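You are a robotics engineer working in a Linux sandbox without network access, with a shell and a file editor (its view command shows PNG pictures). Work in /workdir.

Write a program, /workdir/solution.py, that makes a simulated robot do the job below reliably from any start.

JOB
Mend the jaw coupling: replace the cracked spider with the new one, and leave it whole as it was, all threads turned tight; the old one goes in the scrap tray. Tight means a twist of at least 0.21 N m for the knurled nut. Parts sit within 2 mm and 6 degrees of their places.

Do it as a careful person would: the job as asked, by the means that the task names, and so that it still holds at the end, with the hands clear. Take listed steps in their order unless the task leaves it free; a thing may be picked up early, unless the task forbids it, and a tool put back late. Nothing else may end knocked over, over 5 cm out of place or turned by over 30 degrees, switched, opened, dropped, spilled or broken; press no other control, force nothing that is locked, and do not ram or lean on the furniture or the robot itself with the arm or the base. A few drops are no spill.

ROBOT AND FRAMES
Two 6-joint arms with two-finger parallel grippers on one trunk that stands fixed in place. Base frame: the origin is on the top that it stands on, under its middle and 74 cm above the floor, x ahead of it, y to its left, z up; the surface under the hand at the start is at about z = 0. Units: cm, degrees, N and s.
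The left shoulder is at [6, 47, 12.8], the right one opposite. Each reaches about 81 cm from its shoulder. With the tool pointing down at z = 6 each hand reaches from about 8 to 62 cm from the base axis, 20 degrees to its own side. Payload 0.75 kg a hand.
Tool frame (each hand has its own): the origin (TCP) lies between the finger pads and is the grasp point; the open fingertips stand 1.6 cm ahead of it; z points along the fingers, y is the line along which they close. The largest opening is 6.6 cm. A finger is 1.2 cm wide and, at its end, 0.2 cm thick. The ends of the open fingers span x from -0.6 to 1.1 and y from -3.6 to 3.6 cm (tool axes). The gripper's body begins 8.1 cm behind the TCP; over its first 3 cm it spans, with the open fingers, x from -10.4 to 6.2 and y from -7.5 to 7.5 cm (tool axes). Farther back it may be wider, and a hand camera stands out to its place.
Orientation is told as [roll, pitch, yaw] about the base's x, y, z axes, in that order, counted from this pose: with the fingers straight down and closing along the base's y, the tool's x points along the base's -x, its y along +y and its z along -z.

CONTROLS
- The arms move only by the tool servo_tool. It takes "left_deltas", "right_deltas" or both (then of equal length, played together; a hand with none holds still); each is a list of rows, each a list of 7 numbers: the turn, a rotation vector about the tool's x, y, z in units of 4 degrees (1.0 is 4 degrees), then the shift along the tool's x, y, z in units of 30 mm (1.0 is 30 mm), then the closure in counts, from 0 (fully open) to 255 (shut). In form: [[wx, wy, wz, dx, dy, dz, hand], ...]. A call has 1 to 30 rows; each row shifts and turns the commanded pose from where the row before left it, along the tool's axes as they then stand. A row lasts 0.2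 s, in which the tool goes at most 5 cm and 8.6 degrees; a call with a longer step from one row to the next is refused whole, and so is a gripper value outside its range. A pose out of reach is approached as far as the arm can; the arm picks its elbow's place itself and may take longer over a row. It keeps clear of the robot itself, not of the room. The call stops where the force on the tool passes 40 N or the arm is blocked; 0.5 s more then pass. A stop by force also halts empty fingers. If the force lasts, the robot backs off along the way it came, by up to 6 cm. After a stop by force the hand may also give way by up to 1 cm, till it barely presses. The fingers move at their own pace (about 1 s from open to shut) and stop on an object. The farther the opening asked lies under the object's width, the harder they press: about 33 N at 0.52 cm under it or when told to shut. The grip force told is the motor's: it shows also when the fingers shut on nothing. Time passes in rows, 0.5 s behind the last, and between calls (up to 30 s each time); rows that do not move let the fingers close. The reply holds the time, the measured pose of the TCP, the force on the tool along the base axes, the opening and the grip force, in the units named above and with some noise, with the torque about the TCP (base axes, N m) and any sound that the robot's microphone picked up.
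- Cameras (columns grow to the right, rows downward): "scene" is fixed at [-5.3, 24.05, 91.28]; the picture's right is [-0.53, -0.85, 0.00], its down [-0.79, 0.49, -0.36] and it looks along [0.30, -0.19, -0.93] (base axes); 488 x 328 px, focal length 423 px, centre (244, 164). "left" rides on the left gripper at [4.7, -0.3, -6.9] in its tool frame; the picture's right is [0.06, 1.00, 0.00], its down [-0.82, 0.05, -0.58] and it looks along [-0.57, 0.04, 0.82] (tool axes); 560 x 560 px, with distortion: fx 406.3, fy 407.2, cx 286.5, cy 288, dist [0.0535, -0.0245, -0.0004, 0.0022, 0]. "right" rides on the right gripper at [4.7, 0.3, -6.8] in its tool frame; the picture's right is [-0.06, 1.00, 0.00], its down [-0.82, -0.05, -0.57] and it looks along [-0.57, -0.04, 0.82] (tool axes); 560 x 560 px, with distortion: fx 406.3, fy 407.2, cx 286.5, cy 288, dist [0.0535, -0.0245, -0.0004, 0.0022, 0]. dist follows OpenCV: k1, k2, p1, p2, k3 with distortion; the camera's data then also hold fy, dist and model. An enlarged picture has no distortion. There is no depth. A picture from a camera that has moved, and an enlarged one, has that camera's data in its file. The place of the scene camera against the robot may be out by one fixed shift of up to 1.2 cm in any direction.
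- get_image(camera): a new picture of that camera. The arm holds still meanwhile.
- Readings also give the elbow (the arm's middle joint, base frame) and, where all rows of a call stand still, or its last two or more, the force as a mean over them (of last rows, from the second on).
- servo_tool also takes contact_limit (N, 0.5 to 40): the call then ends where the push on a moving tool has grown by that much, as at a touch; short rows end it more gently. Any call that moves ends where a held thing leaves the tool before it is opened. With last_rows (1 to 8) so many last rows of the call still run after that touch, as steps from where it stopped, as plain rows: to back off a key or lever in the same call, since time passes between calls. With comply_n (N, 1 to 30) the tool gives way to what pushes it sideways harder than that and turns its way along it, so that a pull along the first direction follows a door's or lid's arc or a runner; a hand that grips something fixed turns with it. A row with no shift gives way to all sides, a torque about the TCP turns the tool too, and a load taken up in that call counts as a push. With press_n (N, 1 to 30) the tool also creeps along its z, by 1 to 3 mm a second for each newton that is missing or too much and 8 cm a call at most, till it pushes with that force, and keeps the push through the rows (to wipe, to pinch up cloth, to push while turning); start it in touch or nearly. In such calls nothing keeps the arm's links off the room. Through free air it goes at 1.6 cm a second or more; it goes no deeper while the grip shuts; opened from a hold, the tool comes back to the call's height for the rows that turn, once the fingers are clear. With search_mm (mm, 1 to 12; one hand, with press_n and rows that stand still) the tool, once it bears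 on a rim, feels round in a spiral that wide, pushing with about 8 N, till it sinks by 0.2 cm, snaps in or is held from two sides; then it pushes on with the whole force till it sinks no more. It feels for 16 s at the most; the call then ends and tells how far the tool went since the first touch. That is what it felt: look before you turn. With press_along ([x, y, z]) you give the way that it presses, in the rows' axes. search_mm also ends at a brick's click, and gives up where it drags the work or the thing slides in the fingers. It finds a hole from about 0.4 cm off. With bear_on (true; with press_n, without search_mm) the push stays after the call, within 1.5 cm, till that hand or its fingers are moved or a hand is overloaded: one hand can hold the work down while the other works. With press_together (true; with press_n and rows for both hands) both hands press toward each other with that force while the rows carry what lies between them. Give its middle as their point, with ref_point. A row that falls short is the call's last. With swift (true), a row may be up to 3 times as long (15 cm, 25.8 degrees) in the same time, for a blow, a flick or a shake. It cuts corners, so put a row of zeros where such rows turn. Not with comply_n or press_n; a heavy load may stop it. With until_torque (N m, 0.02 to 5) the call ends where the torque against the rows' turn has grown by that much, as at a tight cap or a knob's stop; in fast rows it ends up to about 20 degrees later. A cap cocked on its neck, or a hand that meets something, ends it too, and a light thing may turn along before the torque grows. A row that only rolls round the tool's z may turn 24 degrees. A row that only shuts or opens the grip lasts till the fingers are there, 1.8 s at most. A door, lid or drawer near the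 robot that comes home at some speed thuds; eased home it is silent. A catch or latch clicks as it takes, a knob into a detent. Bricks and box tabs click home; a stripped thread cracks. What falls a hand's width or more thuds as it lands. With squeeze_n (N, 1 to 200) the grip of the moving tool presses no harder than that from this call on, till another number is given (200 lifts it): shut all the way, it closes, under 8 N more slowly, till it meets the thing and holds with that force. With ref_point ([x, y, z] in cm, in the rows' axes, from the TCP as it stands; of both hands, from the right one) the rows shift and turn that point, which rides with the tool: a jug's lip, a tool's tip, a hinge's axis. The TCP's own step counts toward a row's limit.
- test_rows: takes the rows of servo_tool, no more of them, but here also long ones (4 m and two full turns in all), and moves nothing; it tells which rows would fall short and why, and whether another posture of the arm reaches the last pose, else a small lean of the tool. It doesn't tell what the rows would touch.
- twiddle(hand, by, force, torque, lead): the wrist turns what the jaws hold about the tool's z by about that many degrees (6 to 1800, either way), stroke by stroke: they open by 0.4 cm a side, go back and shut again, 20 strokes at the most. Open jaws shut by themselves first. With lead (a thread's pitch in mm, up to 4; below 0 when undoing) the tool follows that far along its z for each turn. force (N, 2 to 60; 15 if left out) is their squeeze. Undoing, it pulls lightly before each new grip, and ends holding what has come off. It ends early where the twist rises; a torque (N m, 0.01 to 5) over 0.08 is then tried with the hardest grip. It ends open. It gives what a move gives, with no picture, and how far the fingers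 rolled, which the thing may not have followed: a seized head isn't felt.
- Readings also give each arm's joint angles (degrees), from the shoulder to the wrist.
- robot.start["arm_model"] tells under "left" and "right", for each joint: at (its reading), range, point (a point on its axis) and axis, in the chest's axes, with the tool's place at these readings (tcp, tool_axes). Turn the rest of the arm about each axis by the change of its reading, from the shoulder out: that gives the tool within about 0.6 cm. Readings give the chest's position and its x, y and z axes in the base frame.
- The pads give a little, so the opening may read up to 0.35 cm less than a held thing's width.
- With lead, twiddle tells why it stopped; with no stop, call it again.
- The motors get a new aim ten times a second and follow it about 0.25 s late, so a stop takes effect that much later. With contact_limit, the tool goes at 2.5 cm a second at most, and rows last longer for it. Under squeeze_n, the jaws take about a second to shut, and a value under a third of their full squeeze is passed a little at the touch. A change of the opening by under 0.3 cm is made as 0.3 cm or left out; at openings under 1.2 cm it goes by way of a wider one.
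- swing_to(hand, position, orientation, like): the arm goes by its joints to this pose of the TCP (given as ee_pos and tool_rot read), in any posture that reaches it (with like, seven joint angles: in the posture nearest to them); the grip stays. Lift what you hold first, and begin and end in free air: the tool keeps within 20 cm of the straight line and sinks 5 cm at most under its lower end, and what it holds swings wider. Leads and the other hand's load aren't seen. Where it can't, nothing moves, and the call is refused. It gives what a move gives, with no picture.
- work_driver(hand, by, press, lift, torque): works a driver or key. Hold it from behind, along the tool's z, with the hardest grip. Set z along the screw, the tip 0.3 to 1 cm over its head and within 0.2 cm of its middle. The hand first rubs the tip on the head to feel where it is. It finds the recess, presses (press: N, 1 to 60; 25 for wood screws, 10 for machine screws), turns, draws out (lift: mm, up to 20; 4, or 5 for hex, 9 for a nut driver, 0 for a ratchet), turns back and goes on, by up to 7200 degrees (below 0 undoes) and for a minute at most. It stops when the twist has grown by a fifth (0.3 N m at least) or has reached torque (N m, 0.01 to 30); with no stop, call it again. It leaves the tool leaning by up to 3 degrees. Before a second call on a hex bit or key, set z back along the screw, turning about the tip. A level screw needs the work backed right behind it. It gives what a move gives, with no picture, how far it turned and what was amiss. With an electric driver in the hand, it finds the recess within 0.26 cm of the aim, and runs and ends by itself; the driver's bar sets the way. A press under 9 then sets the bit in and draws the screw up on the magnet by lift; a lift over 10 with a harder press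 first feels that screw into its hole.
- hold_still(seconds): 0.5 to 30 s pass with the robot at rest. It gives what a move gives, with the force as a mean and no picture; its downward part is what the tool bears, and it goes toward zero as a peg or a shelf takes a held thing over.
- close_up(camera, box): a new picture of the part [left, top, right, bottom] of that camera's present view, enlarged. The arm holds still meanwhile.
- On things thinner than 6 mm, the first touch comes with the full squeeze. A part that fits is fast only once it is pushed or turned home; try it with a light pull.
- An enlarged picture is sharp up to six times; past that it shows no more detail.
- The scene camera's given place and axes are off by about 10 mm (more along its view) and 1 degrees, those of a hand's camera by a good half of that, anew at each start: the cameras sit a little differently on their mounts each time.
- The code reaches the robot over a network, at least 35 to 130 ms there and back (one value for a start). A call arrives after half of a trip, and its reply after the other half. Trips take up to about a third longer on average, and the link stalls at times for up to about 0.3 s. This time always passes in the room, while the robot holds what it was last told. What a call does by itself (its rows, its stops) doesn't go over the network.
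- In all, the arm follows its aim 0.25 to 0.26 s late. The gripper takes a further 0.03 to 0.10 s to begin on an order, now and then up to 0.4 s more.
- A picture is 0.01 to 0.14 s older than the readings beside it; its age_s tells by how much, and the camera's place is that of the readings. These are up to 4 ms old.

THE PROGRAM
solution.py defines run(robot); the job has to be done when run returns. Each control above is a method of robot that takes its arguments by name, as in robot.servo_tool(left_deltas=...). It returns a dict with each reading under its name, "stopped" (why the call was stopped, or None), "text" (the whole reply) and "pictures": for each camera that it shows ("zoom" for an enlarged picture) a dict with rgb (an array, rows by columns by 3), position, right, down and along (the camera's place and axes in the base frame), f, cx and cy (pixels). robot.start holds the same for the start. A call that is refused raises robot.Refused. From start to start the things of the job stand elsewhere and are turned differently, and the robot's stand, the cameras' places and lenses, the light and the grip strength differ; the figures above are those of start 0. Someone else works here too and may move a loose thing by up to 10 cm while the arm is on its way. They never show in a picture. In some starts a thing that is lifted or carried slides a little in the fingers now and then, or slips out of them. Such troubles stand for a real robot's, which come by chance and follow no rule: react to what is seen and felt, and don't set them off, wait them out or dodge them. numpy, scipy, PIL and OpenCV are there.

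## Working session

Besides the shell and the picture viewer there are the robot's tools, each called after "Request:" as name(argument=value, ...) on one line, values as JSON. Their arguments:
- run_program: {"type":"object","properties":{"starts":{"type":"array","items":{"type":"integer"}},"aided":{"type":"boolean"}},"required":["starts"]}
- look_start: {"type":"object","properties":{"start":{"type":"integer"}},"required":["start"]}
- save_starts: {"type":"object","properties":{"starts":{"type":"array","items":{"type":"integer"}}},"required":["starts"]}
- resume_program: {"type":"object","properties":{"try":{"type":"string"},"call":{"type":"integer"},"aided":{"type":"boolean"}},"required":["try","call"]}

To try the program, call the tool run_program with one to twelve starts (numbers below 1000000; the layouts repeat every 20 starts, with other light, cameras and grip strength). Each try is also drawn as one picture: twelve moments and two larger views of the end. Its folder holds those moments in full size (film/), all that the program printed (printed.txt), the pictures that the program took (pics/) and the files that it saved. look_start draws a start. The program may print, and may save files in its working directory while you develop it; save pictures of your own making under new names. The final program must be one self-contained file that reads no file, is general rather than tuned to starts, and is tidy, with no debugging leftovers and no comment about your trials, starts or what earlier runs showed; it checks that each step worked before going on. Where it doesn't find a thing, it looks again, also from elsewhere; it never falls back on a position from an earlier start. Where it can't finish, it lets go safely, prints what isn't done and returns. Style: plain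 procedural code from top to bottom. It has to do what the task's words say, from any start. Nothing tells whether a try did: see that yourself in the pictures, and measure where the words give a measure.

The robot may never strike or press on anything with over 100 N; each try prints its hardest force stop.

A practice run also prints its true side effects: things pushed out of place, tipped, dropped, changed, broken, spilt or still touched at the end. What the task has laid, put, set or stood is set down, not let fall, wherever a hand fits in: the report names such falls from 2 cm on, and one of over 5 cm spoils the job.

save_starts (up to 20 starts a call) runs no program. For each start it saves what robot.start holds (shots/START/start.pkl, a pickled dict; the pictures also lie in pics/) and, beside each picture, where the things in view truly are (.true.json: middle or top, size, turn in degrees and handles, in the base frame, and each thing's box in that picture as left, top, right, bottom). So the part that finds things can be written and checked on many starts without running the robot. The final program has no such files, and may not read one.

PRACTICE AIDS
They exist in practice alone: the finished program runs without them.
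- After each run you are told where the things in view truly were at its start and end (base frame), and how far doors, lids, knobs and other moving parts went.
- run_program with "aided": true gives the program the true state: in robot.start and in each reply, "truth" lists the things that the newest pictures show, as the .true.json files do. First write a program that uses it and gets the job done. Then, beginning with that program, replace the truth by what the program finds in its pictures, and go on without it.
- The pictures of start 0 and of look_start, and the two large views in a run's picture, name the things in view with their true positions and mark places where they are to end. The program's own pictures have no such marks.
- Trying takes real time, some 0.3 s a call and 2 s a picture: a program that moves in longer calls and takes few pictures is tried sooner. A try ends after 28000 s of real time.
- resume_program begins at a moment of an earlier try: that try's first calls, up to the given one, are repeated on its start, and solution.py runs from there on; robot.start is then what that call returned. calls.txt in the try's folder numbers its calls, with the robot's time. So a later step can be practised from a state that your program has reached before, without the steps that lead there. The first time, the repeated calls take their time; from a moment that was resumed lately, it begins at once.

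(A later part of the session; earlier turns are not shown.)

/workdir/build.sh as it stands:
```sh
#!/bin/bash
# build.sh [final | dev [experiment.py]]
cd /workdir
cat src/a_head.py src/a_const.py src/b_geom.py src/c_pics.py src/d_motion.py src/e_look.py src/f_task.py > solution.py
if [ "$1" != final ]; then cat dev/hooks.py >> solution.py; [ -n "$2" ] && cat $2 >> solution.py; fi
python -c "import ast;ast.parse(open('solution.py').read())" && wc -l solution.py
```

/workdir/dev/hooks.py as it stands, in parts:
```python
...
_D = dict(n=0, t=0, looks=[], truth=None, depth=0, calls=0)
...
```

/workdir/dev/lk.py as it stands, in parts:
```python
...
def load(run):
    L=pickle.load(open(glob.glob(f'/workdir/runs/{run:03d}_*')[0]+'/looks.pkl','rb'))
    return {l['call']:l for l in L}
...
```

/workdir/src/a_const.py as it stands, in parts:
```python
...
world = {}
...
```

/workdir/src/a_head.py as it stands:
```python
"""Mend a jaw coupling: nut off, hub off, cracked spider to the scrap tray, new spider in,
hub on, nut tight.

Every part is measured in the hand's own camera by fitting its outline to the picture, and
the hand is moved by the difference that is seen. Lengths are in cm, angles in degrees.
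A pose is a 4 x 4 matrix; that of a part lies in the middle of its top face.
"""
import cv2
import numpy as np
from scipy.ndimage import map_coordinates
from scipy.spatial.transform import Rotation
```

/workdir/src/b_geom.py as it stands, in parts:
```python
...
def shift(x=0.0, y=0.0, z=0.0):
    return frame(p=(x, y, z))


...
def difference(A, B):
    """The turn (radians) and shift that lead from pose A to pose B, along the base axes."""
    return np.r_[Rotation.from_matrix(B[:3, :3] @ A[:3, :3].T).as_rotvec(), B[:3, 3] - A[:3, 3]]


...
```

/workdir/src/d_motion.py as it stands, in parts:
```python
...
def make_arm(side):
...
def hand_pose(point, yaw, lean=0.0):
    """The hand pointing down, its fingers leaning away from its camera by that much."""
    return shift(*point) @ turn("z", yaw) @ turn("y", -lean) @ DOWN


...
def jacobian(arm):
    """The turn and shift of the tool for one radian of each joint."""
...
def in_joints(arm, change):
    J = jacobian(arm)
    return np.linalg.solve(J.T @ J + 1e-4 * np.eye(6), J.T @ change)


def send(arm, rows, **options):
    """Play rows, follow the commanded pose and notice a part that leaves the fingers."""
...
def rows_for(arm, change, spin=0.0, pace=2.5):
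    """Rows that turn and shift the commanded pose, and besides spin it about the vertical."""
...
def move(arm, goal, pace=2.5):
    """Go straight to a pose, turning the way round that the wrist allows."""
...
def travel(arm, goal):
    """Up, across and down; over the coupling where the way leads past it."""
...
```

```bash
cd /workdir && cat runs/011_start3/printed.txt | cut -c1-230
```

```text
[6 7s] calibrate_camera -> ('right', 'q 1.00/1', [0.008, 0.004, 0.006, 0.516, -0.877, 0.167])
[12 14s] calibrate_camera -> ('left', 'q 1.00/1', [-0.015, 0.003, -0.005, 0.112, -0.404, -1.144])
[13 14s] meet_fixture ('left', '[32.1   1.4   4.29] yaw 0.0 tilt 0.0')
[16 19s]  fit_fixture -> q 0.96/14 [29.36  0.62 12.39] yaw -0.4 tilt 1.5
[16 19s] meet_fixture -> (True, [0.0, 0.25, 0.06], [-0.8, -1.3, -0.0])
[16 19s] meet_fixture ('right', '[29.36  0.66  0.  ] yaw -0.4 tilt 0.0')
[21 29s]  fit_fixture -> q 0.89/10 [28.61  0.06 12.72] yaw 1.1 tilt 1.7
[21 29s] meet_fixture -> (True, [0.47, 0.79, -0.07], [-1.6, 0.4, -1.5])
[24 34s] see_tray -> [34.12 16.83  0.  ] yaw 90.0 tilt 0.0 TRUE [29.2, 16.4, 1.5] -92.0 0
[36 50s] survey -> ({'tray': '[34.12 16.83  0.  ] yaw 90.0 tilt 0.0', 'new spider': '[ 25.08 -11.36   1.5 ] yaw 0.0 tilt 0.0'}, 542)
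[36 50s] take_off CKPT
[36 50s]  hover_over nut
[39 53s]   fit_fixture -> q 0.99/1 [29.37  0.68 12.48] yaw -0.4 tilt 0.1
[39 53s]   see_part -> nut q 0.82/1 [29.36  0.66 12.25] yaw -0.4 tilt 0.5 TRUE [29.0, 0.0, 11.7] -90.0 0
[39 53s]  hover_over -> left yaw -63 lean 5
[39 53s]  unscrew left
[41 55s]   settle -> n=2 [0.02 0.02 0.03] [-0.  -0.1  0.2]
[43 57s]   climb -> True n=2 to 13.05 at [29.43  0.57 12.97]
[45 61s]   !! servo_tool stopped in row 5 (left hand): the held thing left the tool; the commanded pose is now the measured one ['stopped in row 5 (left hand): the held thing left the tool; the commanded pose is now the measured o
[46 61s]   fit_fixture -> q 0.78/1 [29.42  0.64 12.73] yaw -0.5 tilt 0.4
[46 61s]   see_part -> nut q 0.80/1 [29.26  0.58 12.22] yaw -0.4 tilt 0.6 TRUE [29.0, 0.0, 11.7] -89.0 0
[49 67s]   !! servo_tool stopped in row 5 (left hand): the arm was blocked (hand on something outside); the commanded pose is now the measured one ['stops so far: 1', 'stopped in row 5 (left hand): the arm was blocked (hand on som
[52 71s]   settle -> n=6 [-2.22 -0.79 -0.68] [ 0.3  1.2 -2.2] band [0.31 0.83 0.1  0.29 0.5  0.43]
Trying again: the fingers did not close properly on the nut.
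[55 75s]  hover_over nut
[58 81s]   fit_fixture -> q 1.00/1 [29.29  0.73 12.54] yaw -0.2 tilt 0.5
[58 81s]   see_part -> nut q 0.81/1 [29.36  0.65 12.26] yaw -0.4 tilt 0.5 TRUE [29.0, 0.0, 11.7] -92.0 0
[58 81s]  hover_over -> left yaw -64 lean 5
[58 81s]  unscrew left
[62 85s]   settle -> n=4 [-0.05 -0.   -0.01] [ 0.3  0.1 -0.3]
[65 88s]   climb -> True n=3 to 13.06 at [29.4   0.65 12.93]
[68 91s]   fit_fixture -> q 0.89/1 [29.39  0.49 12.68] yaw -0.8 tilt 0.4
[68 91s]   see_part -> nut q 0.64/11 [29.38  0.68 12.31] yaw -0.4 tilt 1.9 TRUE [29.0, 0.0, 11.7] -92.0 0
[74 97s]   settle -> n=6 [-0.09 -0.02  0.  ] [-0.  -0.1 -0.1] band [0.28 0.84 0.58 0.06 0.19 0.18]
[76 103s]   roll -> 300 q6 149.0 op 2.82 T [-0.14, -0.1, -0.07] F [-0.4, -1.5, -2.8] at [29.17  0.6  13.14]
[79 109s]   fit_fixture -> q 0.86/1 [29.37  0.67 12.55] yaw -0.3 tilt 0.0
[79 109s]   see_part -> nut q 0.71/11 [29.38  0.69 12.43] yaw -0.4 tilt 2.5 TRUE [29.0, 0.0, 11.8] -153.0 0
[83 112s]   settle -> n=4 [ 0.04  0.04 -0.06] [-0.2 -0.3  0. ]
[85 118s]   roll -> 300 q6 149.7 op 2.82 T [0.03, 0.19, -0.08] F [-0.5, 3.2, 3.8] at [29.19  0.62 13.23]
[88 124s]   fit_fixture -> q 0.87/1 [29.34  0.68 12.64] yaw -0.5 tilt 0.1
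[88 124s]   see_part -> nut q 0.69/11 None TRUE [29.0, 0.0, 11.9] 146.0 0
Trying again: the nut is not on the stud.
[90 126s]  hover_over nut
[93 132s]   fit_fixture -> q 0.99/1 [29.39  0.72 12.51] yaw 0.3 tilt 0.3
[93 132s]   see_part -> nut q 0.82/1 [29.36  0.65 12.45] yaw -0.4 tilt 0.3 TRUE [29.0, 0.0, 11.9] 146.0 0
[93 132s]  hover_over -> left yaw -64 lean 5
[93 132s]  unscrew left
[95 134s]   settle -> n=2 [ 0.07 -0.04  0.03] [0.5 0.2 0.1]
[98 136s]   climb -> True n=3 to 13.25 at [29.33  0.67 13.24]
[101 140s]   fit_fixture -> q 0.90/1 [29.32  0.56 12.62] yaw -1.0 tilt 0.4
[101 140s]   see_part -> nut q 0.72/11 [29.38  0.68 12.55] yaw -0.4 tilt 1.5 TRUE [29.0, 0.0, 11.9] 146.0 0
[103 142s]   settle -> n=2 [-0.01  0.04  0.03] [-0.1 -0.  -0.2]
[105 148s]   roll -> 300 q6 149.0 op 2.82 T [0.03, 0.18, -0.04] F [-2.0, 3.3, 2.1] at [29.21  0.6  13.29]
[108 154s]   fit_fixture -> q 0.85/1 [29.38  0.71 12.67] yaw -0.4 tilt 0.1
[108 154s]   see_part -> nut q 0.67/11 [29.34  0.69 12.58] yaw -0.4 tilt 2.3 TRUE [29.0, 0.0, 12.0] 84.0 0
[114 160s]   settle -> n=6 [-0.02  0.11  0.03] [-0.   0.2  0.1] band [0.31 1.04 0.87 0.11 0.28 0.09]
[116 166s]   roll -> 300 q6 149.3 op 2.82 T [0.1, 0.24, -0.06] F [-1.9, 2.2, 2.4] at [29.17  0.46 13.3 ]
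[119 172s]   fit_fixture -> q 0.87/1 [29.34  0.74 12.59] yaw -0.3 tilt 0.3
[119 172s]   see_part -> nut q 0.74/3 [29.39  0.66 12.78] yaw -0.4 tilt 0.9 TRUE [29.0, 0.0, 12.1] 23.0 0
[124 176s]   settle -> n=5 [0.01 0.03 0.04] [-0.5 -0.   0.2] band [0.31 0.84 0.49 0.06 0.06 0.24]
[126 182s]   roll -> 300 q6 149.5 op 2.82 T [0.05, 0.27, -0.07] F [-0.9, 4.0, 1.3] at [29.18  0.58 13.49]
[129 188s]   fit_fixture -> q 0.87/1 [29.38  0.57 12.59] yaw -0.6 tilt 0.3
[129 188s]   see_part -> nut q 0.74/4 [29.35  0.67 12.82] yaw -0.4 tilt 1.7 TRUE [29.0, 0.0, 12.2] -36.0 0
[135 193s]   settle -> n=6 [-0.02 -0.1  -0.06] [0.2 0.  0.1] band [0.38 0.94 0.71 0.06 0.32 0.23]
[137 200s]   roll -> 300 q6 149.3 op 2.82 T [-0.07, -0.18, -0.06] F [-0.8, -4.0, 0.3] at [29.18  0.61 13.67]
[140 205s]   fit_fixture -> q 0.88/1 [29.35  0.66 12.63] yaw -0.4 tilt 0.1
[140 205s]   see_part -> nut q 0.73/9 [29.36  0.68 12.95] yaw -0.4 tilt 1.5 TRUE [29.0, 0.0, 12.3] -96.0 0
[146 211s]   settle -> n=6 [-0.05  0.03 -0.04] [ 0.1 -0.2  0.2] band [0.31 0.73 0.37 0.06 0.06 0.28]
[148 217s]   roll -> 300 q6 148.6 op 2.82 T [0.06, 0.15, -0.08] F [-3.0, 2.6, 2.7] at [29.17  0.51 13.7 ]
[152 224s]  hover_over nut
[154 224s]   fit_fixture -> q 0.98/1 [29.33  0.84 12.51] yaw 0.1 tilt 0.4
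[154 224s]   see_part -> nut q 0.84/1 [29.36  0.66 13.  ] yaw -0.4 tilt 0.8 TRUE [29.0, 0.0, 12.4] -157.0 0
[154 224s]  hover_over -> left yaw -64 lean 5
[154 224s]  pick_up nut
[155 226s]   settle -> n=1 [-0.05  0.02  0.04] [-0.1  0.4  0. ]
[156 226s]   fit_fixture -> q 0.99/1 [29.35  0.67 12.58] yaw -0.4 tilt 0.1
[156 226s]   see_part -> nut q 0.83/1 [29.37  0.65 12.99] yaw -0.4 tilt 0.3 TRUE [29.0, 0.0, 12.4] -157.0 0
[158 227s]   settle -> n=2 [ 0.01  0.   -0.05] [-0.7 -0.1  0.1]
[161 230s]   climb -> True n=3 to 13.84 at [29.36  0.72 13.66]
[167 235s]   settle -> n=6 [ 0.06 -0.11  0.32] [-0.8 -0.4 -0.2] band [0.34 0.68 0.27 0.06 0.06 0.24]
[168 235s]   fit_fixture -> q 0.96/1 [29.34  0.63 12.62] yaw -0.4 tilt 0.0
[168 235s]   see_part -> nut q 0.87/1 [29.36  0.65 13.01] yaw -0.4 tilt 0.1 TRUE [29.0, 0.0, 12.4] -157.0 0
[174 242s]   settle -> n=6 [ 0.15 -0.13 -0.  ] [-0.1 -0.3 -0. ] band [0.33 0.77 0.31 0.06 0.06 0.11]
[175 242s]   fit_fixture -> q 0.96/1 [29.37  0.67 12.61] yaw -0.4 tilt 0.0
[175 242s]   see_part -> nut q 0.86/1 [29.36  0.66 13.01] yaw -0.4 tilt 0.1 TRUE [29.0, 0.0, 12.4] -157.0 0
[181 247s]   settle -> n=6 [ 0.04 -0.02 -0.07] [-0.1  0.3  0.2] band [0.32 0.68 0.33 0.06 0.07 0.06]
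[182 247s]   fit_fixture -> q 0.98/1 [29.32  0.63 12.56] yaw -0.4 tilt 0.0
[182 247s]   see_part -> nut q 0.86/1 [29.36  0.65 13.01] yaw -0.4 tilt 0.2 TRUE [29.0, 0.0, 12.4] -157.0 0
[188 253s]   climb -> False n=5 to 15.40 at [29.29  0.64 14.2 ] part [29.24  0.74 13.4 ] yaw -0.4 tilt 0.9
Trying again: the nut does not come off.
[190 256s]  hover_over nut
[192 257s]   fit_fixture -> q 0.99/1 [29.39  0.72 12.66] yaw -0.3 tilt 0.0
[192 257s]   see_part -> nut q 0.84/1 [29.36  0.65 12.98] yaw -0.4 tilt 0.5 TRUE [29.0, 0.0, 12.4] -154.0 0
[192 257s]  hover_over -> left yaw -64 lean 5
[192 257s]  unscrew left
[196 261s]   settle -> n=4 [ 0.03 -0.03  0.19] [0.2 0.  0. ]
[198 263s]   climb -> True n=2 to 13.78 at [29.35  0.77 13.84]
[201 266s]   fit_fixture -> q 0.85/1 [29.42  0.43 12.62] yaw -0.8 tilt 0.5
[201 266s]   see_part -> nut q 0.69/11 [29.36  0.68 13.04] yaw -0.4 tilt 2.2 TRUE [29.0, 0.0, 12.4] -154.0 0
[204 269s]   settle -> n=3 [ 0.01 -0.03  0.02] [-0.  -0.1 -0. ]
[206 276s]   roll -> 300 q6 149.6 op 2.82 T [0.02, 0.03, -0.04] F [0.8, -3.6, -0.4] at [29.18  0.61 13.85]
[210 282s]  hover_over nut
[212 283s]   fit_fixture -> q 0.98/1 [29.3   0.89 12.52] yaw 0.0 tilt 0.5
[212 283s]   see_part -> nut q 0.82/1 [29.38  0.68 13.02] yaw -0.4 tilt 0.7 TRUE [29.0, 0.0, 12.4] 145.0 0
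[212 283s]  hover_over -> left yaw -63 lean 5
[212 283s]  pick_up nut
[213 284s]   settle -> n=1 [-0.06 -0.1  -0.08] [0.5 0.5 0.1]
[214 284s]   fit_fixture -> q 0.99/1 [29.33  0.71 12.67] yaw -0.4 tilt 0.1
[214 284s]   see_part -> nut q 0.85/1 [29.39  0.67 13.01] yaw -0.4 tilt 0.3 TRUE [29.0, 0.0, 12.4] 145.0 0
[215 285s]   settle -> n=1 [ 0.04 -0.01  0.1 ] [-0.1 -0.3 -0.1]
[217 287s]   climb -> True n=2 to 13.87 at [29.33  0.36 13.73]
[223 293s]   settle -> n=6 [ 0.1  -0.01  0.31] [-0.2 -0.2 -0.1] band [0.35 0.66 0.52 0.2  0.07 0.29]
[224 293s]   fit_fixture -> q 0.98/1 [29.37  0.6  12.56] yaw -0.5 tilt 0.2
[224 293s]   see_part -> nut q 0.86/1 [29.39  0.67 13.03] yaw -0.4 tilt 0.1 TRUE [29.0, 0.0, 12.4] 145.0 0
[229 298s]   settle -> n=5 [0.02 0.02 0.02] [ 0.  -0.1  0.1] band [0.35 0.75 0.49 0.17 0.06 0.24]
[230 298s]   fit_fixture -> q 0.96/1 [29.4   0.69 12.61] yaw -0.3 tilt 0.0
[230 298s]   see_part -> nut q 0.84/1 [29.39  0.67 13.03] yaw -0.4 tilt 0.3 TRUE [29.0, 0.0, 12.4] 145.0 0
[235 303s]   climb -> True n=4 to 15.32 at [29.43  0.54 15.48] part [29.35  0.7  14.76] yaw -0.3 tilt 0.3
[235 303s]  pick_up -> opening 2.83
[235 303s]  free_spot -> [16.  6.  0.]
[235 303s]  set_down [16.  6.  0.]
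[238 307s]   see_in_hand -> q 0.67/36 [ 0.71 -0.06  0.35] at [16.33  6.46  6.52] yaw -28.8 tilt 16.5 TRUE [15.9, 5.2, 5.6] 116.0 1
[241 311s]   settle -> n=3 [-0.02 -0.05 -0.07] [ 0.2 -0.2  0.9]
[249 318s]   climb -> False n=8 to -0.60 at [16.12  5.12  2.07] part [16.12  5.89  1.85] yaw -30.9 tilt 0.8
[251 321s]  hover_over nut
[253 322s]   see_part -> nut q 0.85/1 [16.3   5.8   1.37] yaw -30.9 tilt 0.7 TRUE [15.9, 5.0, 0.6] 116.0 0
[253 322s]  hover_over -> left yaw -92 lean 5
[253 322s] take_off CKPT
[253 322s]  hover_over upper hub
[257 326s]   fit_fixture -> q 0.99/1 [29.29  0.64 12.53] yaw -0.3 tilt 0.1
[257 326s]   see_part -> upper hub q 0.81/1 [29.38  0.66 11.09] yaw -0.4 tilt 0.3 TRUE [29.0, 0.0, 9.4] -90.0 0
[257 326s]  hover_over -> left yaw -63 lean 5
[257 326s]  pick_up upper hub
[260 330s]   settle -> n=3 [ 0.02 -0.04  0.04] [-0.6 -0.5 -0.4]
[261 330s]   fit_fixture -> q 1.00/1 [29.35  0.68 12.71] yaw -0.4 tilt 0.0
[261 330s]   see_part -> upper hub q 0.77/1 [29.39  0.66 11.07] yaw -0.4 tilt 0.1 TRUE [29.0, 0.0, 9.4] -90.0 0
[264 333s]   settle -> n=3 [-0.07 -0.01  0.06] [ 0.   0.2 -0.1]
[267 335s]   climb -> True n=3 to 11.23 at [29.55  0.55 11.18]
[273 342s]   settle -> n=6 [ 0.09 -0.07  0.29] [-0.2 -0.3 -0.2] band [0.27 0.77 0.53 0.09 0.11 0.3 ]
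[274 342s]   fit_fixture -> q 0.99/1 [29.36  0.65 12.57] yaw -0.4 tilt 0.0
[274 342s]   see_part -> upper hub q 0.86/1 [29.4   0.65 11.07] yaw -0.4 tilt 0.1 TRUE [29.0, 0.0, 9.4] -90.0 0
[280 348s]   settle -> n=6 [ 0.2  -0.28  0.36] [-1.  -0.5  0.4] band [0.36 0.76 0.27 0.07 0.06 0.21]
[281 348s]   fit_fixture -> q 0.99/1 [29.38  0.66 12.61] yaw -0.4 tilt 0.0
[281 348s]   see_part -> upper hub q 0.85/1 [29.4   0.65 11.08] yaw -0.4 tilt 0.1 TRUE [29.0, 0.0, 9.4] -90.0 0
[287 354s]   settle -> n=6 [-0.06  0.15 -0.06] [0.4 0.3 0.2] band [0.39 0.74 0.31 0.16 0.15 0.26]
[288 354s]   fit_fixture -> q 0.98/1 [29.34  0.71 12.58] yaw -0.4 tilt 0.0
[288 354s]   see_part -> upper hub q 0.83/1 [29.4   0.63 11.07] yaw -0.4 tilt 0.1 TRUE [29.0, 0.0, 9.4] -90.0 0
[300 365s]   climb -> True n=11 to 16.96 at [29.52  0.49 17.13] part [29.39  0.75 17.03] yaw -0.2 tilt 0.8
[300 365s]  pick_up -> opening 5.3
[300 365s]  free_spot -> [17. 14.  0.]
[300 365s]  set_down [17. 14.  0.]
[303 369s]   see_in_hand -> q 0.71/36 [ 0.32  0.04 -0.01] at [17.14 14.08  8.37] yaw -15.1 tilt 1.1 TRUE [16.7, 13.3, 6.6] -105.0 1
[306 372s]   settle -> n=3 [ 0.09 -0.14  0.2 ] [ 0.  -0.1  0.5]
[314 379s]   climb -> False n=8 to 1.47 at [17.04 13.57  3.52] part [17.01 13.89  3.5 ] yaw -14.2 tilt 0.5
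[316 381s]  hover_over upper hub
[318 382s]   see_part -> upper hub q 0.83/1 [17.07 13.95  3.5 ] yaw -14.2 tilt 0.4 TRUE [16.6, 13.2, 1.7] -104.0 0
[318 382s]  hover_over -> left yaw -73 lean 5
[318 382s] scrap_old_spider CKPT
[318 382s]  hover_over cracked spider
[322 387s]   fit_fixture -> q 0.97/1 [29.4   0.69 12.48] yaw -0.4 tilt 0.2
[322 387s]   see_part -> cracked spider q 0.60/93 [29.36  0.65  8.94] yaw -0.6 tilt 0.6 TRUE [29.0, 0.0, 8.2] -90.0 0
[322 387s]  hover_over -> left yaw -90 lean 5
[322 387s]  hover_over cracked spider
[324 389s]   fit_fixture -> q 0.97/1 [29.36  0.66 12.73] yaw -0.3 tilt 0.1
[324 389s]   see_part -> cracked spider q 0.57/93 [29.35  0.62  8.94] yaw -0.6 tilt 0.8 TRUE [29.0, 0.0, 8.2] -90.0 0
[324 389s]  hover_over -> left yaw -91 lean 5
[324 389s]  pick_up cracked spider
[326 392s]   settle -> n=2 [ 0.02 -0.01  0.06] [0.9 0.3 0.2]
[327 392s]   fit_fixture -> q 0.96/1 [29.36  0.66 12.58] yaw -0.4 tilt 0.0
[327 392s]   see_part -> cracked spider q 0.56/51 [29.34  0.62  8.94] yaw -0.6 tilt 0.7 TRUE [29.0, 0.0, 8.2] -90.0 0
[332 398s]   settle -> n=5 [-0.02 -0.05 -0.19] [-0.  -0.1  0. ] band [0.29 0.54 0.38 0.2  0.06 0.15]
[335 401s]   climb -> True n=3 to 9.55 at [29.28  0.41  9.49]
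[341 406s]   settle -> n=6 [-0.05 -0.12  0.18] [-0.  -0.2 -0.1] band [0.33 0.56 0.37 0.12 0.09 0.14]
[342 406s]   fit_fixture -> q 1.00/1 [29.33  0.66 12.64] yaw -0.5 tilt 0.1
[342 406s]   see_part -> cracked spider q 0.56/51 [29.34  0.6   8.94] yaw -0.5 tilt 0.7 TRUE [29.0, 0.0, 8.2] -90.0 0
[348 412s]   settle -> n=6 [ 0.02  0.02 -0.08] [0.3 0.  0. ] band [0.32 0.73 0.61 0.08 0.24 0.24]
[349 412s]   fit_fixture -> q 0.98/1 [29.36  0.66 12.59] yaw -0.4 tilt 0.1
[349 412s]   see_part -> cracked spider q 0.54/51 [29.33  0.59  8.94] yaw -0.1 tilt 0.9 TRUE [29.0, 0.0, 8.2] -90.0 0
[351 415s]   settle -> n=2 [0.03 0.04 0.  ] [-0.1  0.   0.1]
[352 415s]   fit_fixture -> q 1.00/1 [29.35  0.66 12.61] yaw -0.4 tilt 0.1
[352 415s]   see_part -> cracked spider q 0.52/51 [29.34  0.59  8.95] yaw 0.1 tilt 0.8 TRUE [29.0, 0.0, 8.2] -90.0 0
[362 424s]   climb -> True n=9 to 15.39 at [29.44  0.22 15.44] part [29.44  0.38 14.95] yaw 0.0 tilt 0.6
[362 424s]  pick_up -> opening 5.52
[362 424s]  put_in_tray left
[365 428s]   see_in_hand -> q 0.59/108 [0.2  0.01 0.51] at [30.61 20.72 14.26] yaw 43.3 tilt 2.3 TRUE [30.4, 20.1, 13.5] -46.0 3
[365 428s]   see_tray -> [29.32 17.23  0.  ] yaw 90.0 tilt 0.0 TRUE [29.2, 16.4, 1.5] -92.0 0
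[368 431s]   see_in_hand -> q 0.34/108 [0.2  0.01 0.51] at [26.11 21.48 13.58] yaw 38.6 tilt 3.6 TRUE [25.8, 20.9, 12.8] -51.0 4
[368 431s]   see_tray -> None TRUE [29.2, 16.4, 1.5] -92.0 0
[368 431s]   free_spot -> [17. 22.  0.]
[368 431s]   set_down [17. 22.  0.]
[371 435s]    see_in_hand -> q 0.99/1 [0.18 0.01 0.52] at [17.05 21.82  5.93] yaw 29.6 tilt 1.3 TRUE [16.6, 21.1, 5.2] -60.0 1
[373 438s]    settle -> n=2 [ 0.06 -0.12 -0.2 ] [1.2 0.5 0.1]
[378 442s]    !! servo_tool stopped in row 1 (left hand): the held thing left the tool; the commanded pose is now the measured one ['stops so far: 1', 'stopped in row 1 (left hand): the held thing left the tool; the commanded pose
Trying again: the cracked spider slipped out of the fingers.
[380 444s]  hover_over cracked spider
[382 446s]   see_part -> cracked spider q 0.88/1 [17.19 22.    1.58] yaw 30.0 tilt 0.1 TRUE [16.8, 21.3, 0.8] -60.0 0
[382 446s]  hover_over -> left yaw -61 lean 0
[382 446s]  pick_up cracked spider
[384 449s]   settle -> n=2 [-0.1   0.09 -0.22] [0.3 0.2 0.9]
[385 449s]   see_part -> cracked spider q 0.90/1 [17.2  21.99  1.61] yaw 29.9 tilt 0.3 TRUE [16.8, 21.3, 0.8] -60.0 0
[388 452s]   settle -> n=3 [-0.01  0.01 -0.1 ] [ 0.1 -0.1  0. ]
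[391 454s]   climb -> True n=3 to 2.16 at [17.28 21.98  2.04]
[394 457s]   settle -> n=3 [-0.02 -0.03 -0.03] [ 0.  -0.1 -0.3]
[395 457s]   see_part -> cracked spider q 0.89/1 [17.14 22.01  1.59] yaw 29.8 tilt 0.5 TRUE [16.8, 21.3, 0.8] -60.0 0
[397 459s]   settle -> n=2 [ 0.01 -0.04  0.01] [ 0.1 -0.   0.1]
[398 459s]   see_part -> cracked spider q 0.88/1 [17.16 21.99  1.57] yaw 29.8 tilt 0.4 TRUE [16.8, 21.3, 0.8] -60.0 0
Trying again: the fingers did not close properly on the cracked spider.
[401 463s]  hover_over cracked spider
[403 464s]   see_part -> cracked spider q 0.85/1 [17.31 22.12  1.58] yaw 30.0 tilt 0.1 TRUE [16.9, 21.4, 0.8] -60.0 0
[403 464s]  hover_over -> left yaw -60 lean 0
[403 464s]  pick_up cracked spider
[405 467s]   settle -> n=2 [-0.06  0.11 -0.13] [ 0.3  0.5 -0.1]
[406 467s]   see_part -> cracked spider q 0.92/1 [17.3  22.13  1.57] yaw 29.8 tilt 0.1 TRUE [16.9, 21.4, 0.8] -60.0 0
[407 468s]   settle -> n=1 [ 0.04  0.04 -0.01] [ 0.5  0.4 -0.4]
[410 471s]   climb -> True n=3 to 2.12 at [17.24 22.02  1.95]
[416 476s]   settle -> n=6 [ 0.02  0.08 -0.06] [-0.2  0.1  0. ] band [0.32 0.48 0.41 0.06 0.23 0.06]
[417 476s]   see_part -> cracked spider q 0.88/1 [17.3  22.11  1.58] yaw 29.8 tilt 0.3 TRUE [16.9, 21.4, 0.8] -60.0 0
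Trying again: the fingers did not close properly on the cracked spider.
[420 480s]  hover_over cracked spider
[422 481s]   see_part -> cracked spider q 0.87/1 [17.45 22.19  1.61] yaw 30.2 tilt 0.4 TRUE [17.1, 21.5, 0.8] -59.0 0
[422 481s]  hover_over -> left yaw -60 lean 0
[422 481s]  pick_up cracked spider
[424 484s]   settle -> n=2 [-0.05  0.08 -0.15] [0.8 0.7 0.1]
[425 484s]   see_part -> cracked spider q 0.89/1 [17.45 22.16  1.57] yaw 30.2 tilt 0.3 TRUE [17.1, 21.5, 0.8] -59.0 0
[427 486s]   settle -> n=2 [ 0.06 -0.04  0.03] [-0.5 -0.2  0.2]
[430 489s]   climb -> True n=3 to 2.12 at [17.61 22.04  2.12]
[432 490s]   settle -> n=2 [ 0.01 -0.01  0.08] [-0.  -0.2 -0.3]
[433 490s]   see_part -> cracked spider q 0.89/1 [17.43 22.16  1.62] yaw 30.1 tilt 0.3 TRUE [17.1, 21.5, 0.8] -59.0 0
[437 494s]   settle -> n=4 [ 0.02  0.01 -0.09] [-0.  -0.1 -0.3]
[438 494s]   see_part -> cracked spider q 0.88/1 [17.46 22.15  1.61] yaw 30.1 tilt 0.4 TRUE [17.1, 21.5, 0.8] -59.0 0
[444 499s]   settle -> n=6 [-0.08  0.1   0.  ] [ 0.2 -0.2 -0. ] band [0.34 0.46 0.45 0.06 0.06 0.09]
[445 499s]   see_part -> cracked spider q 0.86/1 [17.45 22.16  1.59] yaw 30.2 tilt 0.4 TRUE [17.1, 21.5, 0.8] -59.0 0
Trying again: the fingers did not close properly on the cracked spider.
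[448 503s]  hover_over cracked spider
[450 504s]   see_part -> cracked spider q 0.88/1 [17.66 22.36  1.6 ] yaw 30.4 tilt 0.2 TRUE [17.3, 21.7, 0.8] -59.0 0
[450 504s]  hover_over -> left yaw -59 lean 0
[450 504s]  pick_up cracked spider
[451 506s]   settle -> n=1 [ 0.04  0.14 -0.07] [-0.1  0.2 -0.3]
[452 506s]   see_part -> cracked spider q 0.90/1 [17.7  22.36  1.56] yaw 30.4 tilt 0.3 TRUE [17.3, 21.7, 0.8] -59.0 0
[452 506s]   settle -> n=0 [0.   0.09 0.  ] [-0.   0.3 -0.4]
[455 509s]   climb -> True n=3 to 2.11 at [17.75 22.04  2.08]
[461 514s]   settle -> n=6 [ 0.08 -0.03  0.02] [ 0.1 -0.1 -0. ] band [0.38 0.52 0.5  0.19 0.08 0.41]
[462 514s]   see_part -> cracked spider q 0.88/1 [17.67 22.36  1.58] yaw 30.3 tilt 0.4 TRUE [17.3, 21.7, 0.8] -59.0 0
Trying again: the fingers did not close properly on the cracked spider.
[465 518s]  hover_over cracked spider
[467 520s]   see_part -> cracked spider q 0.88/1 [17.83 22.51  1.58] yaw 30.4 tilt 0.1 TRUE [17.5, 21.8, 0.8] -59.0 0
[467 520s]  hover_over -> left yaw -59 lean 0
[467 520s]  pick_up cracked spider
[469 522s]   settle -> n=2 [ 0.02  0.07 -0.15] [ 0.7  0.2 -0.5]
[470 522s]   see_part -> cracked spider q 0.88/1 [17.83 22.5   1.59] yaw 30.3 tilt 0.4 TRUE [17.5, 21.8, 0.8] -59.0 0
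[472 524s]   settle -> n=2 [-0.02  0.04 -0.1 ] [-0.1 -0.1  0. ]
[476 528s]   climb -> True n=4 to 2.14 at [18.1  22.22  1.95]
[482 533s]   settle -> n=6 [-0.02  0.1   0.09] [-0.1  0.2  0.2] band [0.34 0.41 0.45 0.19 0.06 0.2 ]
[483 533s]   see_part -> cracked spider q 0.88/1 [17.84 22.53  1.56] yaw 30.3 tilt 0.4 TRUE [17.5, 21.8, 0.8] -59.0 0
Trying again: the fingers did not close properly on the cracked spider.
[486 538s]  hover_over cracked spider
[488 539s]   see_part -> cracked spider q 0.85/1 [17.87 22.52  1.6 ] yaw 30.5 tilt 0.3 TRUE [17.5, 21.8, 0.8] -59.0 0
[488 539s]  hover_over -> left yaw -60 lean 0
[488 539s]  pick_up cracked spider
[490 542s]   settle -> n=2 [0.01 0.03 0.08] [ 0.5 -0.1  0.9]
[491 542s]   see_part -> cracked spider q 0.90/1 [17.85 22.5   1.56] yaw 30.4 tilt 0.4 TRUE [17.5, 21.8, 0.8] -59.0 0
[493 544s]   settle -> n=2 [0.07 0.05 0.05] [-0.3 -0.5  0. ]
[496 546s]   climb -> True n=3 to 2.11 at [17.98 22.24  2.05]
[498 548s]   settle -> n=2 [ 0.01  0.05 -0.08] [ 0.3 -0.1 -0.1]
[499 548s]   see_part -> cracked spider q 0.89/1 [17.87 22.5   1.57] yaw 30.4 tilt 0.4 TRUE [17.5, 21.8, 0.8] -59.0 0
Trying again: the fingers did not close properly on the cracked spider.
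[502 552s]  hover_over cracked spider
[504 553s]   see_part -> cracked spider q 0.83/1 [17.87 22.52  1.62] yaw 30.8 tilt 0.2 TRUE [17.5, 21.8, 0.8] -59.0 0
[504 553s]  hover_over -> left yaw -59 lean 0
[504 553s]  pick_up cracked spider
[507 557s]   settle -> n=3 [-0.04  0.04 -0.07] [0.3 0.2 1.1]
[508 557s]   see_part -> cracked spider q 0.89/1 [17.89 22.46  1.57] yaw 30.7 tilt 0.3 TRUE [17.5, 21.8, 0.8] -59.0 0
[509 558s]   settle -> n=1 [ 0.1 -0.   0.1] [ 0.1  0.2 -0. ]
[512 561s]   climb -> True n=3 to 2.12 at [17.7  22.65  1.86]
[518 566s]   settle -> n=6 [-0.   -0.03 -0.05] [ 0.3 -0.  -0. ] band [0.3  0.52 0.5  0.06 0.08 0.23]
[519 566s]   see_part -> cracked spider q 0.88/1 [17.86 22.47  1.61] yaw 30.6 tilt 0.4 TRUE [17.5, 21.8, 0.8] -59.0 0
[522 568s]   settle -> n=3 [ 0.03 -0.03 -0.06] [0.2 0.3 0. ]
[523 568s]   see_part -> cracked spider q 0.88/1 [17.9  22.47  1.59] yaw 30.6 tilt 0.4 TRUE [17.5, 21.8, 0.8] -59.0 0
Trying again: the fingers did not close properly on the cracked spider.
[526 573s]  hover_over cracked spider
[528 574s]   see_part -> cracked spider q 0.87/1 [18.06 22.6   1.58] yaw 30.7 tilt 0.1 TRUE [17.7, 21.9, 0.8] -59.0 0
[528 574s]  hover_over -> left yaw -59 lean 0
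[528 574s]  pick_up cracked spider
[530 577s]   settle -> n=2 [-0.    0.08 -0.13] [ 0.   0.1 -0.1]
[531 577s]   see_part -> cracked spider q 0.90/1 [18.08 22.62  1.57] yaw 30.6 tilt 0.3 TRUE [17.7, 21.9, 0.8] -59.0 0
[531 577s]   settle -> n=0 [-0.06  0.04  0.  ] [ 0.3  0.4 -0.2]
[534 580s]   climb -> True n=3 to 2.12 at [18.06 22.66  2.02]
[538 584s]   settle -> n=4 [ 0.03  0.03 -0.02] [-0.  -0.2 -0.2]
[539 584s]   see_part -> cracked spider q 0.89/1 [18.05 22.62  1.61] yaw 30.6 tilt 0.3 TRUE [17.7, 21.9, 0.8] -59.0 0
Trying again: the fingers did not close properly on the cracked spider.
[542 588s]  hover_over cracked spider
[544 589s]   see_part -> cracked spider q 0.87/1 [18.19 22.69  1.55] yaw 31.1 tilt 0.1 TRUE [17.8, 22.0, 0.8] -58.0 0
[544 589s]  hover_over -> left yaw -59 lean 0
[544 589s]  pick_up cracked spider
[545 591s]   settle -> n=1 [-0.02  0.14 -0.09] [0.6 0.3 0.4]
[546 591s]   see_part -> cracked spider q 0.90/1 [18.18 22.68  1.54] yaw 31.1 tilt 0.3 TRUE [17.8, 22.0, 0.8] -58.0 0
[550 594s]   settle -> n=4 [-0.05  0.01 -0.11] [-0.2 -0.2 -0.1]
[553 597s]   climb -> True n=3 to 2.09 at [18.24 22.54  2.03]
[555 599s]   settle -> n=2 [0.01 0.   0.01] [ 0.1 -0.   0.2]
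[556 599s]   see_part -> cracked spider q 0.89/1 [18.18 22.68  1.62] yaw 31.1 tilt 0.2 TRUE [17.8, 22.0, 0.8] -58.0 0
Trying again: the fingers did not close properly on the cracked spider.
Traceback (most recent call last):
  File "solution.py", line 1272, in run
    try: (globals().get('_experiment') or _run0)(robot)
         ~~~~~~~~~~~~~~~~~~~~~~~~~~~~~~~~~~~~~~~^^^^^^^
  File "solution.py", line 1184, in run
    scrap_old_spider()
    ~~~~~~~~~~~~~~~~^^
  File "solution.py", line 1224, in w
    try: r = fn(*a, **k)
             ~~^^^^^^^^^
  File "solution.py", line 1170, in scrap_old_spider
    bring(OLD, tray, in_tray, put_in_tray)
    ~~~~~^^^^^^^^^^^^^^^^^^^^^^^^^^^^^^^^^
  File "solution.py", line 1064, in bring
    raise Unfinished(f"the {part['name']} could not be brought to its place")
<run_path>.Unfinished: the cracked spider could not be brought to its place

[559 604s] end; cpu 19
```

```bash
cd /workdir && cat > dev/t3.py <<'E'
exec(open('/workdir/dev/lk.py').read().split("if __name__")[0])
W,log=pickle.load(open('/workdir/runs/012_start3/log.pkl','rb'))
prev=None
for name,s,aim,read,J,F in log:
    lag=np.degrees(np.linalg.solve(J,difference(read,aim)))
    d=np.degrees(np.linalg.solve(J,difference(prev,read))) if prev is not None else lag*0
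    print(name,f'{s:2d}',(W.T@read[:3,3]).round(2),'lag',lag.round(2),'dq',d.round(2),F)
    prev=read
print((W.T@J[3:]*np.pi/180).round(2))
E
python dev/t3.py
```

```text
tang  1 [-13.3   25.17   8.91] lag [-0.43 -0.45 -0.61 -0.01  0.11 -0.4 ] dq [-0. -0. -0. -0.  0. -0.] [0.4, 0.2, -1.9]
tang  1 [-13.22  25.34   8.99] lag [-0.31 -0.43 -0.44 -0.11  0.04 -0.44] dq [-0.42 -0.   -0.17  0.08  0.07 -0.26] [-0.7, 0.1, -1.9]
tang  1 [-13.18  25.45   9.  ] lag [-0.4  -0.49 -0.36 -0.11  0.01 -0.53] dq [-0.21  0.06 -0.08 -0.01  0.02 -0.21] [-0.4, -0.2, -1.8]
tang  1 [-13.19  25.56   9.  ] lag [-0.49 -0.42 -0.43 -0.1   0.11 -0.62] dq [-0.22 -0.07  0.07 -0.02 -0.1  -0.21] [0.0, -0.8, -0.8]
tang  1 [-13.18  25.8    9.  ] lag [-0.31 -0.43 -0.41 -0.08  0.11 -0.45] dq [-0.48  0.03 -0.03 -0.03 -0.   -0.47] [-0.8, -0.3, -1.9]
tang  1 [-13.17  25.93   9.04] lag [-0.35 -0.4  -0.36 -0.08  0.02 -0.49] dq [-0.26 -0.03 -0.06 -0.02  0.08 -0.26] [-0.3, -0.5, -2.5]
tang  1 [-13.17  26.03   9.05] lag [-0.46 -0.39 -0.35 -0.09  0.   -0.6 ] dq [-0.2  -0.   -0.02 -0.01  0.02 -0.19] [-0.5, -0.7, -1.0]
tang  1 [-13.17  26.16   9.05] lag [-0.49 -0.38 -0.36 -0.08  0.   -0.54] dq [-0.27  0.   -0.   -0.02 -0.   -0.36] [-0.7, -0.6, -1.7]
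tang -1 [-13.17  26.2    9.07] lag [-0.1  -0.38 -0.31 -0.06 -0.04 -0.26] dq [-0.09 -0.   -0.04  0.    0.04  0.01] [-0.8, -0.9, -0.6]
tang -1 [-13.18  26.2    9.08] lag [ 0.19 -0.36 -0.32 -0.04 -0.06  0.03] dq [ 0.01 -0.03  0.01  0.    0.02  0.01] [0.0, -0.3, -1.5]
tang -1 [-13.14  26.08   9.11] lag [ 0.27 -0.39 -0.21 -0.05 -0.13  0.01] dq [ 0.23  0.03 -0.1   0.02  0.07  0.32] [-0.5, -0.2, -1.0]
tang -1 [-13.12  25.94   9.1 ] lag [ 0.28 -0.38 -0.25 -0.04 -0.01  0.01] dq [ 0.3  -0.02  0.04  0.01 -0.12  0.29] [0.9, 0.9, -1.5]
tang -1 [-13.13  25.79   9.14] lag [ 0.27 -0.33 -0.21 -0.04 -0.09  0.01] dq [ 0.31 -0.05 -0.03  0.02  0.09  0.3 ] [0.0, 0.4, -0.6]
tang -1 [-13.12  25.64   9.11] lag [ 0.21 -0.38 -0.22  0.06 -0.04 -0.1 ] dq [ 0.37  0.05  0.01 -0.09 -0.05  0.41] [0.9, -0.6, -1.0]
tang -1 [-13.1   25.48   9.13] lag [ 0.18 -0.38 -0.18  0.06 -0.08 -0.02] dq [ 0.33  0.   -0.05  0.01  0.05  0.22] [1.2, -0.1, -1.1]
tang -1 [-13.11  25.35   9.15] lag [ 0.22 -0.29 -0.23  0.07 -0.02  0.01] dq [ 0.27 -0.09  0.05  0.01 -0.06  0.27] [0.3, -0.1, -0.8]
tang -1 [-13.08  25.21   9.17] lag [ 0.25 -0.25 -0.22  0.07  0.03 -0.06] dq [ 0.28 -0.03 -0.01  0.01 -0.05  0.37] [0.9, 0.4, -0.7]
tang -1 [-13.08  25.06   9.17] lag [ 0.23 -0.26 -0.21  0.07  0.03 -0.07] dq [ 0.32  0.01 -0.01  0.02  0.    0.31] [0.3, 0.1, -0.5]
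tang -1 [-13.08  24.91   9.17] lag [ 0.25 -0.26 -0.22  0.07  0.03 -0.06] dq [ 0.29  0.   -0.    0.02  0.    0.28] [1.0, 0.6, -0.5]
tang -1 [-13.05  24.79   9.17] lag [ 0.3  -0.31 -0.16  0.07  0.02  0.09] dq [ 0.26  0.06 -0.06  0.01  0.    0.15] [0.2, 0.0, -0.1]
tang  0 [-13.04  24.79   9.18] lag [ 0.28 -0.25 -0.2   0.09  0.1   0.06] dq [ 0.02 -0.06  0.04 -0.01 -0.08  0.02] [0.2, 0.9, -1.7]
tang  0 [-13.03  24.78   9.18] lag [ 0.27 -0.27 -0.18  0.09  0.1   0.06] dq [ 0.01  0.02 -0.02  0.    0.    0.01] [0.6, 0.5, 0.6]
rad  1 [-13.02  24.78   9.19] lag [ 0.26 -0.   -0.44  0.08  0.1   0.04] dq [ 0.01  0.01 -0.03  0.    0.02  0.01] [0.6, 1.0, -0.4]
rad  1 [-12.88  24.75   9.3 ] lag [ 0.18  0.26 -0.47  0.11  0.06 -0.05] dq [ 0.08  0.02 -0.27 -0.02  0.05  0.09] [-1.2, 1.7, -1.1]
rad  1 [-12.77  24.75   9.26] lag [ 0.19  0.22 -0.52  0.09  0.05 -0.03] dq [-0.02  0.31 -0.24  0.01  0.03 -0.03] [-0.3, 1.8, -0.1]
rad  1 [-12.62  24.75   9.32] lag [ 0.19  0.29 -0.47  0.09 -0.07 -0.03] dq [-0.01  0.2  -0.35  0.    0.14 -0.01] [-0.4, 2.1, -0.3]
rad  1 [-12.49  24.73   9.34] lag [ 0.15  0.34 -0.47  0.09 -0.11 -0.07] dq [ 0.03  0.23 -0.29  0.    0.06  0.03] [0.0, 1.7, 0.1]
rad  1 [-12.36  24.73   9.32] lag [ 0.15  0.29 -0.47  0.08 -0.16 -0.07] dq [-0.    0.32 -0.3   0.01  0.08 -0.01] [-0.9, 2.4, 0.5]
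rad  1 [-12.22  24.73   9.27] lag [ 0.14  0.25 -0.54  0.08 -0.06 -0.07] dq [-0.01  0.31 -0.23 -0.   -0.08 -0.01] [-0.7, 2.6, -1.1]
rad  1 [-12.02  24.71   9.29] lag [ 0.11  0.26 -0.5   0.09 -0.   -0.1 ] dq [ 0.02  0.26 -0.34 -0.01 -0.03  0.03] [-0.8, 2.0, -1.5]
rad -1 [-12.01  24.72   9.29] lag [ 0.14 -0.1  -0.11  0.08 -0.13 -0.07] dq [-0.02  0.09 -0.09  0.01  0.1  -0.03] [0.2, 2.4, -0.5]
rad -1 [-12.    24.71   9.29] lag [ 0.13 -0.32  0.13  0.09 -0.06 -0.09] dq [ 0.02 -0.05  0.05 -0.01 -0.1   0.02] [0.5, -1.3, 0.4]
rad -1 [-11.98  24.71   9.29] lag [ 0.14 -0.63  0.48  0.09 -0.09 -0.08] dq [-0.    0.04 -0.04 -0.    0.   -0.  ] [1.3, -2.1, 0.6]
rad -1 [-12.11  24.7    9.28] lag [ 0.1  -0.68  0.5   0.09 -0.07 -0.11] dq [ 0.04 -0.22  0.27  0.   -0.04  0.04] [2.2, -2.3, -0.1]
rad -1 [-12.19  24.7    9.32] lag [ 0.11 -0.7   0.61  0.1  -0.06 -0.11] dq [-0.   -0.26  0.19 -0.01 -0.03  0.01] [1.1, -1.7, -1.1]
rad -1 [-12.39  24.71   9.3 ] lag [ 0.12 -0.7   0.56  0.09 -0.11 -0.09] dq [-0.01 -0.27  0.34  0.01  0.03 -0.01] [1.4, -2.4, -0.2]
rad -1 [-12.53  24.72   9.29] lag [ 0.14 -0.73  0.57  0.09 -0.09 -0.07] dq [-0.01 -0.24  0.28 -0.   -0.04 -0.01] [0.8, -2.0, 0.8]
rad -1 [-12.67  24.72   9.28] lag [ 0.15 -0.75  0.57  0.09 -0.06 -0.07] dq [ 0.01 -0.25  0.29  0.   -0.04  0.01] [1.4, -2.6, -0.6]
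rad -1 [-12.81  24.7    9.33] lag [ 0.12 -0.72  0.64  0.09 -0.16 -0.1 ] dq [ 0.03 -0.3   0.21  0.    0.09  0.03] [1.6, -3.5, 0.1]
rad -1 [-12.94  24.71   9.32] lag [ 0.12 -0.71  0.6   0.1  -0.04 -0.1 ] dq [ 0.   -0.29  0.33 -0.01 -0.14  0.01] [1.8, -2.2, -0.5]
rad -1 [-13.17  24.69   9.37] lag [ 0.09 -0.52  0.51  0.1  -0.13 -0.13] dq [ 0.04 -0.46  0.38  0.    0.08  0.04] [1.2, -2.2, 0.1]
rad -1 [-13.37  24.71   9.3 ] lag [ 0.13 -0.56  0.39  0.09 -0.08 -0.09] dq [-0.03 -0.24  0.4   0.01 -0.07 -0.04] [0.7, -2.2, -0.2]
rad  0 [-13.38  24.7    9.29] lag [ 0.12 -0.54  0.35  0.09 -0.05 -0.1 ] dq [ 0.01 -0.01  0.04  0.   -0.02  0.01] [0.9, -2.4, 0.2]
rad  0 [-13.39  24.69   9.29] lag [ 0.1  -0.54  0.34  0.09 -0.05 -0.12] dq [ 0.02 -0.01  0.01  0.   -0.    0.02] [1.9, -2.3, 0.7]
up  1 [-13.42  24.7    9.35] lag [ 0.1  -0.5   0.12  0.1   0.24 -0.13] dq [ 0.   -0.18  0.06 -0.01  0.03  0.01] [1.3, -1.2, 0.0]
up  1 [-13.54  24.7    9.38] lag [ 0.12 -0.59 -0.06  0.06  0.21 -0.09] dq [-0.02 -0.06  0.01  0.04  0.35 -0.04] [1.1, -1.6, -1.8]
up  1 [-13.63  24.7    9.47] lag [ 0.05 -0.56 -0.23  0.15  0.24 -0.2 ] dq [ 0.07 -0.18 -0.   -0.09  0.29  0.11] [0.3, -1.0, -0.9]
up  1 [-13.74  24.69   9.56] lag [ 0.05 -0.54 -0.39  0.13  0.18 -0.18] dq [-0.01 -0.16 -0.02  0.03  0.38 -0.02] [-0.9, 0.4, -0.4]
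up  1 [-13.8   24.69   9.59] lag [ 0.05 -0.61 -0.58  0.11  0.34 -0.18] dq [ 0.01 -0.07  0.01  0.01  0.16 -0.  ] [0.0, 0.0, -1.8]
up  1 [-13.83  24.7    9.77] lag [ 0.08 -0.59 -0.54  0.1   0.18 -0.14] dq [-0.03 -0.16 -0.22  0.01  0.48 -0.04] [-0.1, 0.2, -1.9]
up  1 [-13.87  24.7    9.86] lag [ 0.08 -0.57 -0.7   0.1   0.31 -0.14] dq [ 0.   -0.17 -0.02  0.    0.19  0.  ] [1.1, 0.0, -1.8]
up  1 [-13.85  24.69  10.1 ] lag [ 0.06 -0.51 -0.57  0.1   0.12 -0.16] dq [ 0.02 -0.19 -0.32  0.    0.51  0.01] [0.7, -0.6, -1.6]
up -1 [-13.8   24.7   10.09] lag [ 0.07 -0.33 -0.43  0.12  0.01 -0.16] dq [-0.01 -0.03  0.05 -0.03 -0.21  0.01] [-0.2, -0.1, -1.1]
up -1 [-13.69  24.68  10.09] lag [ 0.08 -0.2  -0.23  0.06 -0.01 -0.13] dq [-0.01  0.   -0.02  0.07 -0.3  -0.03] [0.1, 0.1, -0.5]
up -1 [-13.53  24.68  10.09] lag [ 0.05 -0.1   0.    0.11  0.05 -0.18] dq [ 0.03  0.04 -0.06 -0.05 -0.38  0.05] [0.0, -0.7, -0.1]
up -1 [-13.47  24.69  10.08] lag [ 0.05  0.05  0.15  0.14 -0.05 -0.19] dq [ 0.   -0.01  0.03 -0.03 -0.21  0.02] [0.6, 0.4, 1.0]
up -1 [-13.32  24.66  10.07] lag [ 0.03  0.16  0.35  0.08  0.05 -0.19] dq [ 0.01  0.02 -0.01  0.05 -0.42 -0.01] [0.8, 0.1, 1.3]
up -1 [-13.26  24.64  10.  ] lag [-0.01  0.19  0.49  0.1  -0.02 -0.23] dq [ 0.04  0.11  0.03 -0.01 -0.24  0.05] [1.3, -0.6, 1.8]
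up -1 [-13.22  24.65   9.88] lag [ 0.01  0.16  0.59  0.1  -0.09 -0.22] dq [-0.01  0.18  0.07 -0.   -0.25 -0.01] [0.5, 0.0, 1.0]
up -1 [-13.24  24.67   9.74] lag [ 0.05  0.22  0.55  0.1  -0.11 -0.17] dq [-0.04  0.09  0.21 -0.   -0.3  -0.04] [0.3, -0.4, 1.6]
up -1 [-13.28  24.63   9.56] lag [-0.03  0.26  0.44  0.1  -0.05 -0.25] dq [ 0.08  0.1   0.28  0.   -0.38  0.08] [1.2, -0.4, 1.9]
up -1 [-13.26  24.66   9.45] lag [ 0.02  0.27  0.53  0.1  -0.13 -0.2 ] dq [-0.05  0.15  0.09 -0.   -0.23 -0.05] [-0.5, -0.4, 1.3]
up -1 [-13.24  24.65   9.29] lag [ 0.    0.23  0.55  0.1  -0.11 -0.22] dq [ 0.02  0.19  0.15 -0.   -0.34  0.02] [0.2, 0.0, 1.6]
up -1 [-13.31  24.65   9.11] lag [-0.    0.33  0.38  0.1  -0.05 -0.23] dq [ 0.01  0.06  0.33 -0.   -0.39  0.01] [0.8, -0.2, 0.7]
up  0 [-13.32  24.64   9.07] lag [-0.    0.25  0.37  0.08 -0.06 -0.23] dq [ 0.    0.08  0.01  0.01  0.01 -0.01] [-0.1, 0.0, 0.7]
up  0 [-13.33  24.65   9.06] lag [ 0.    0.25  0.34  0.08 -0.04 -0.22] dq [-0.01 -0.01  0.03 -0.   -0.02 -0.01] [-0.4, -0.2, 1.2]
[[-0.01 -0.07 -0.6  -0.01 -0.35 -0.  ]
 [-0.47  0.    0.01 -0.31  0.01  0.  ]
 [ 0.   -0.47 -0.45 -0.    0.01  0.  ]]
```

```bash
cd /workdir && cat > dev/x2.py <<'E'
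def _experiment(robot):
    world.update(robot=robot, arms=[], poses={})
    world["arms"] = [make_arm("right"), make_arm("left")]
    rng=np.random.default_rng(0);logs=[]
    for arm,r in zip(world['arms'],(52,38)):
        travel(arm,hand_pose((24,43*arm['sign'],24),0))
        move(arm,hand_pose((6+r,47*arm['sign'],15),0))
        log=[];last=np.zeros(6);b=np.radians([0.3,0.55,0.45,0.12,0.14,0.2]);home=arm['read'].copy()
        def rec(tag): log.append((tag,arm['aim'].copy(),arm['read'].copy(),jacobian(arm),list(arm['joints']),_D['t']))
        rec('start');send(arm,[np.zeros(6)]);rec('still')
        for k in range(60):
            want=in_joints(arm,difference(arm['read'],home))*0.7+np.radians(rng.normal(0,0.22,6))
            way=np.sign(want);extra=(way-last)*b*rng.uniform(0.8,1.1,6);last=way
            send(arm,rows_for(arm,jacobian(arm)@(want+extra),pace=0.8));rec('step')
            if k%3==0: send(arm,[np.zeros(6)]);rec('still')
        for k in range(8):
            d=rng.normal(0,1,3)*[3,3,2]
            move(arm,shift(*d)@home);rec('long');send(arm,[np.zeros(6)]);rec('still')
        logs.append(log)
    _pk.dump(logs,open('log.pkl','wb'))
E
./build.sh dev dev/x2.py
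```

```text
1306 solution.py
```

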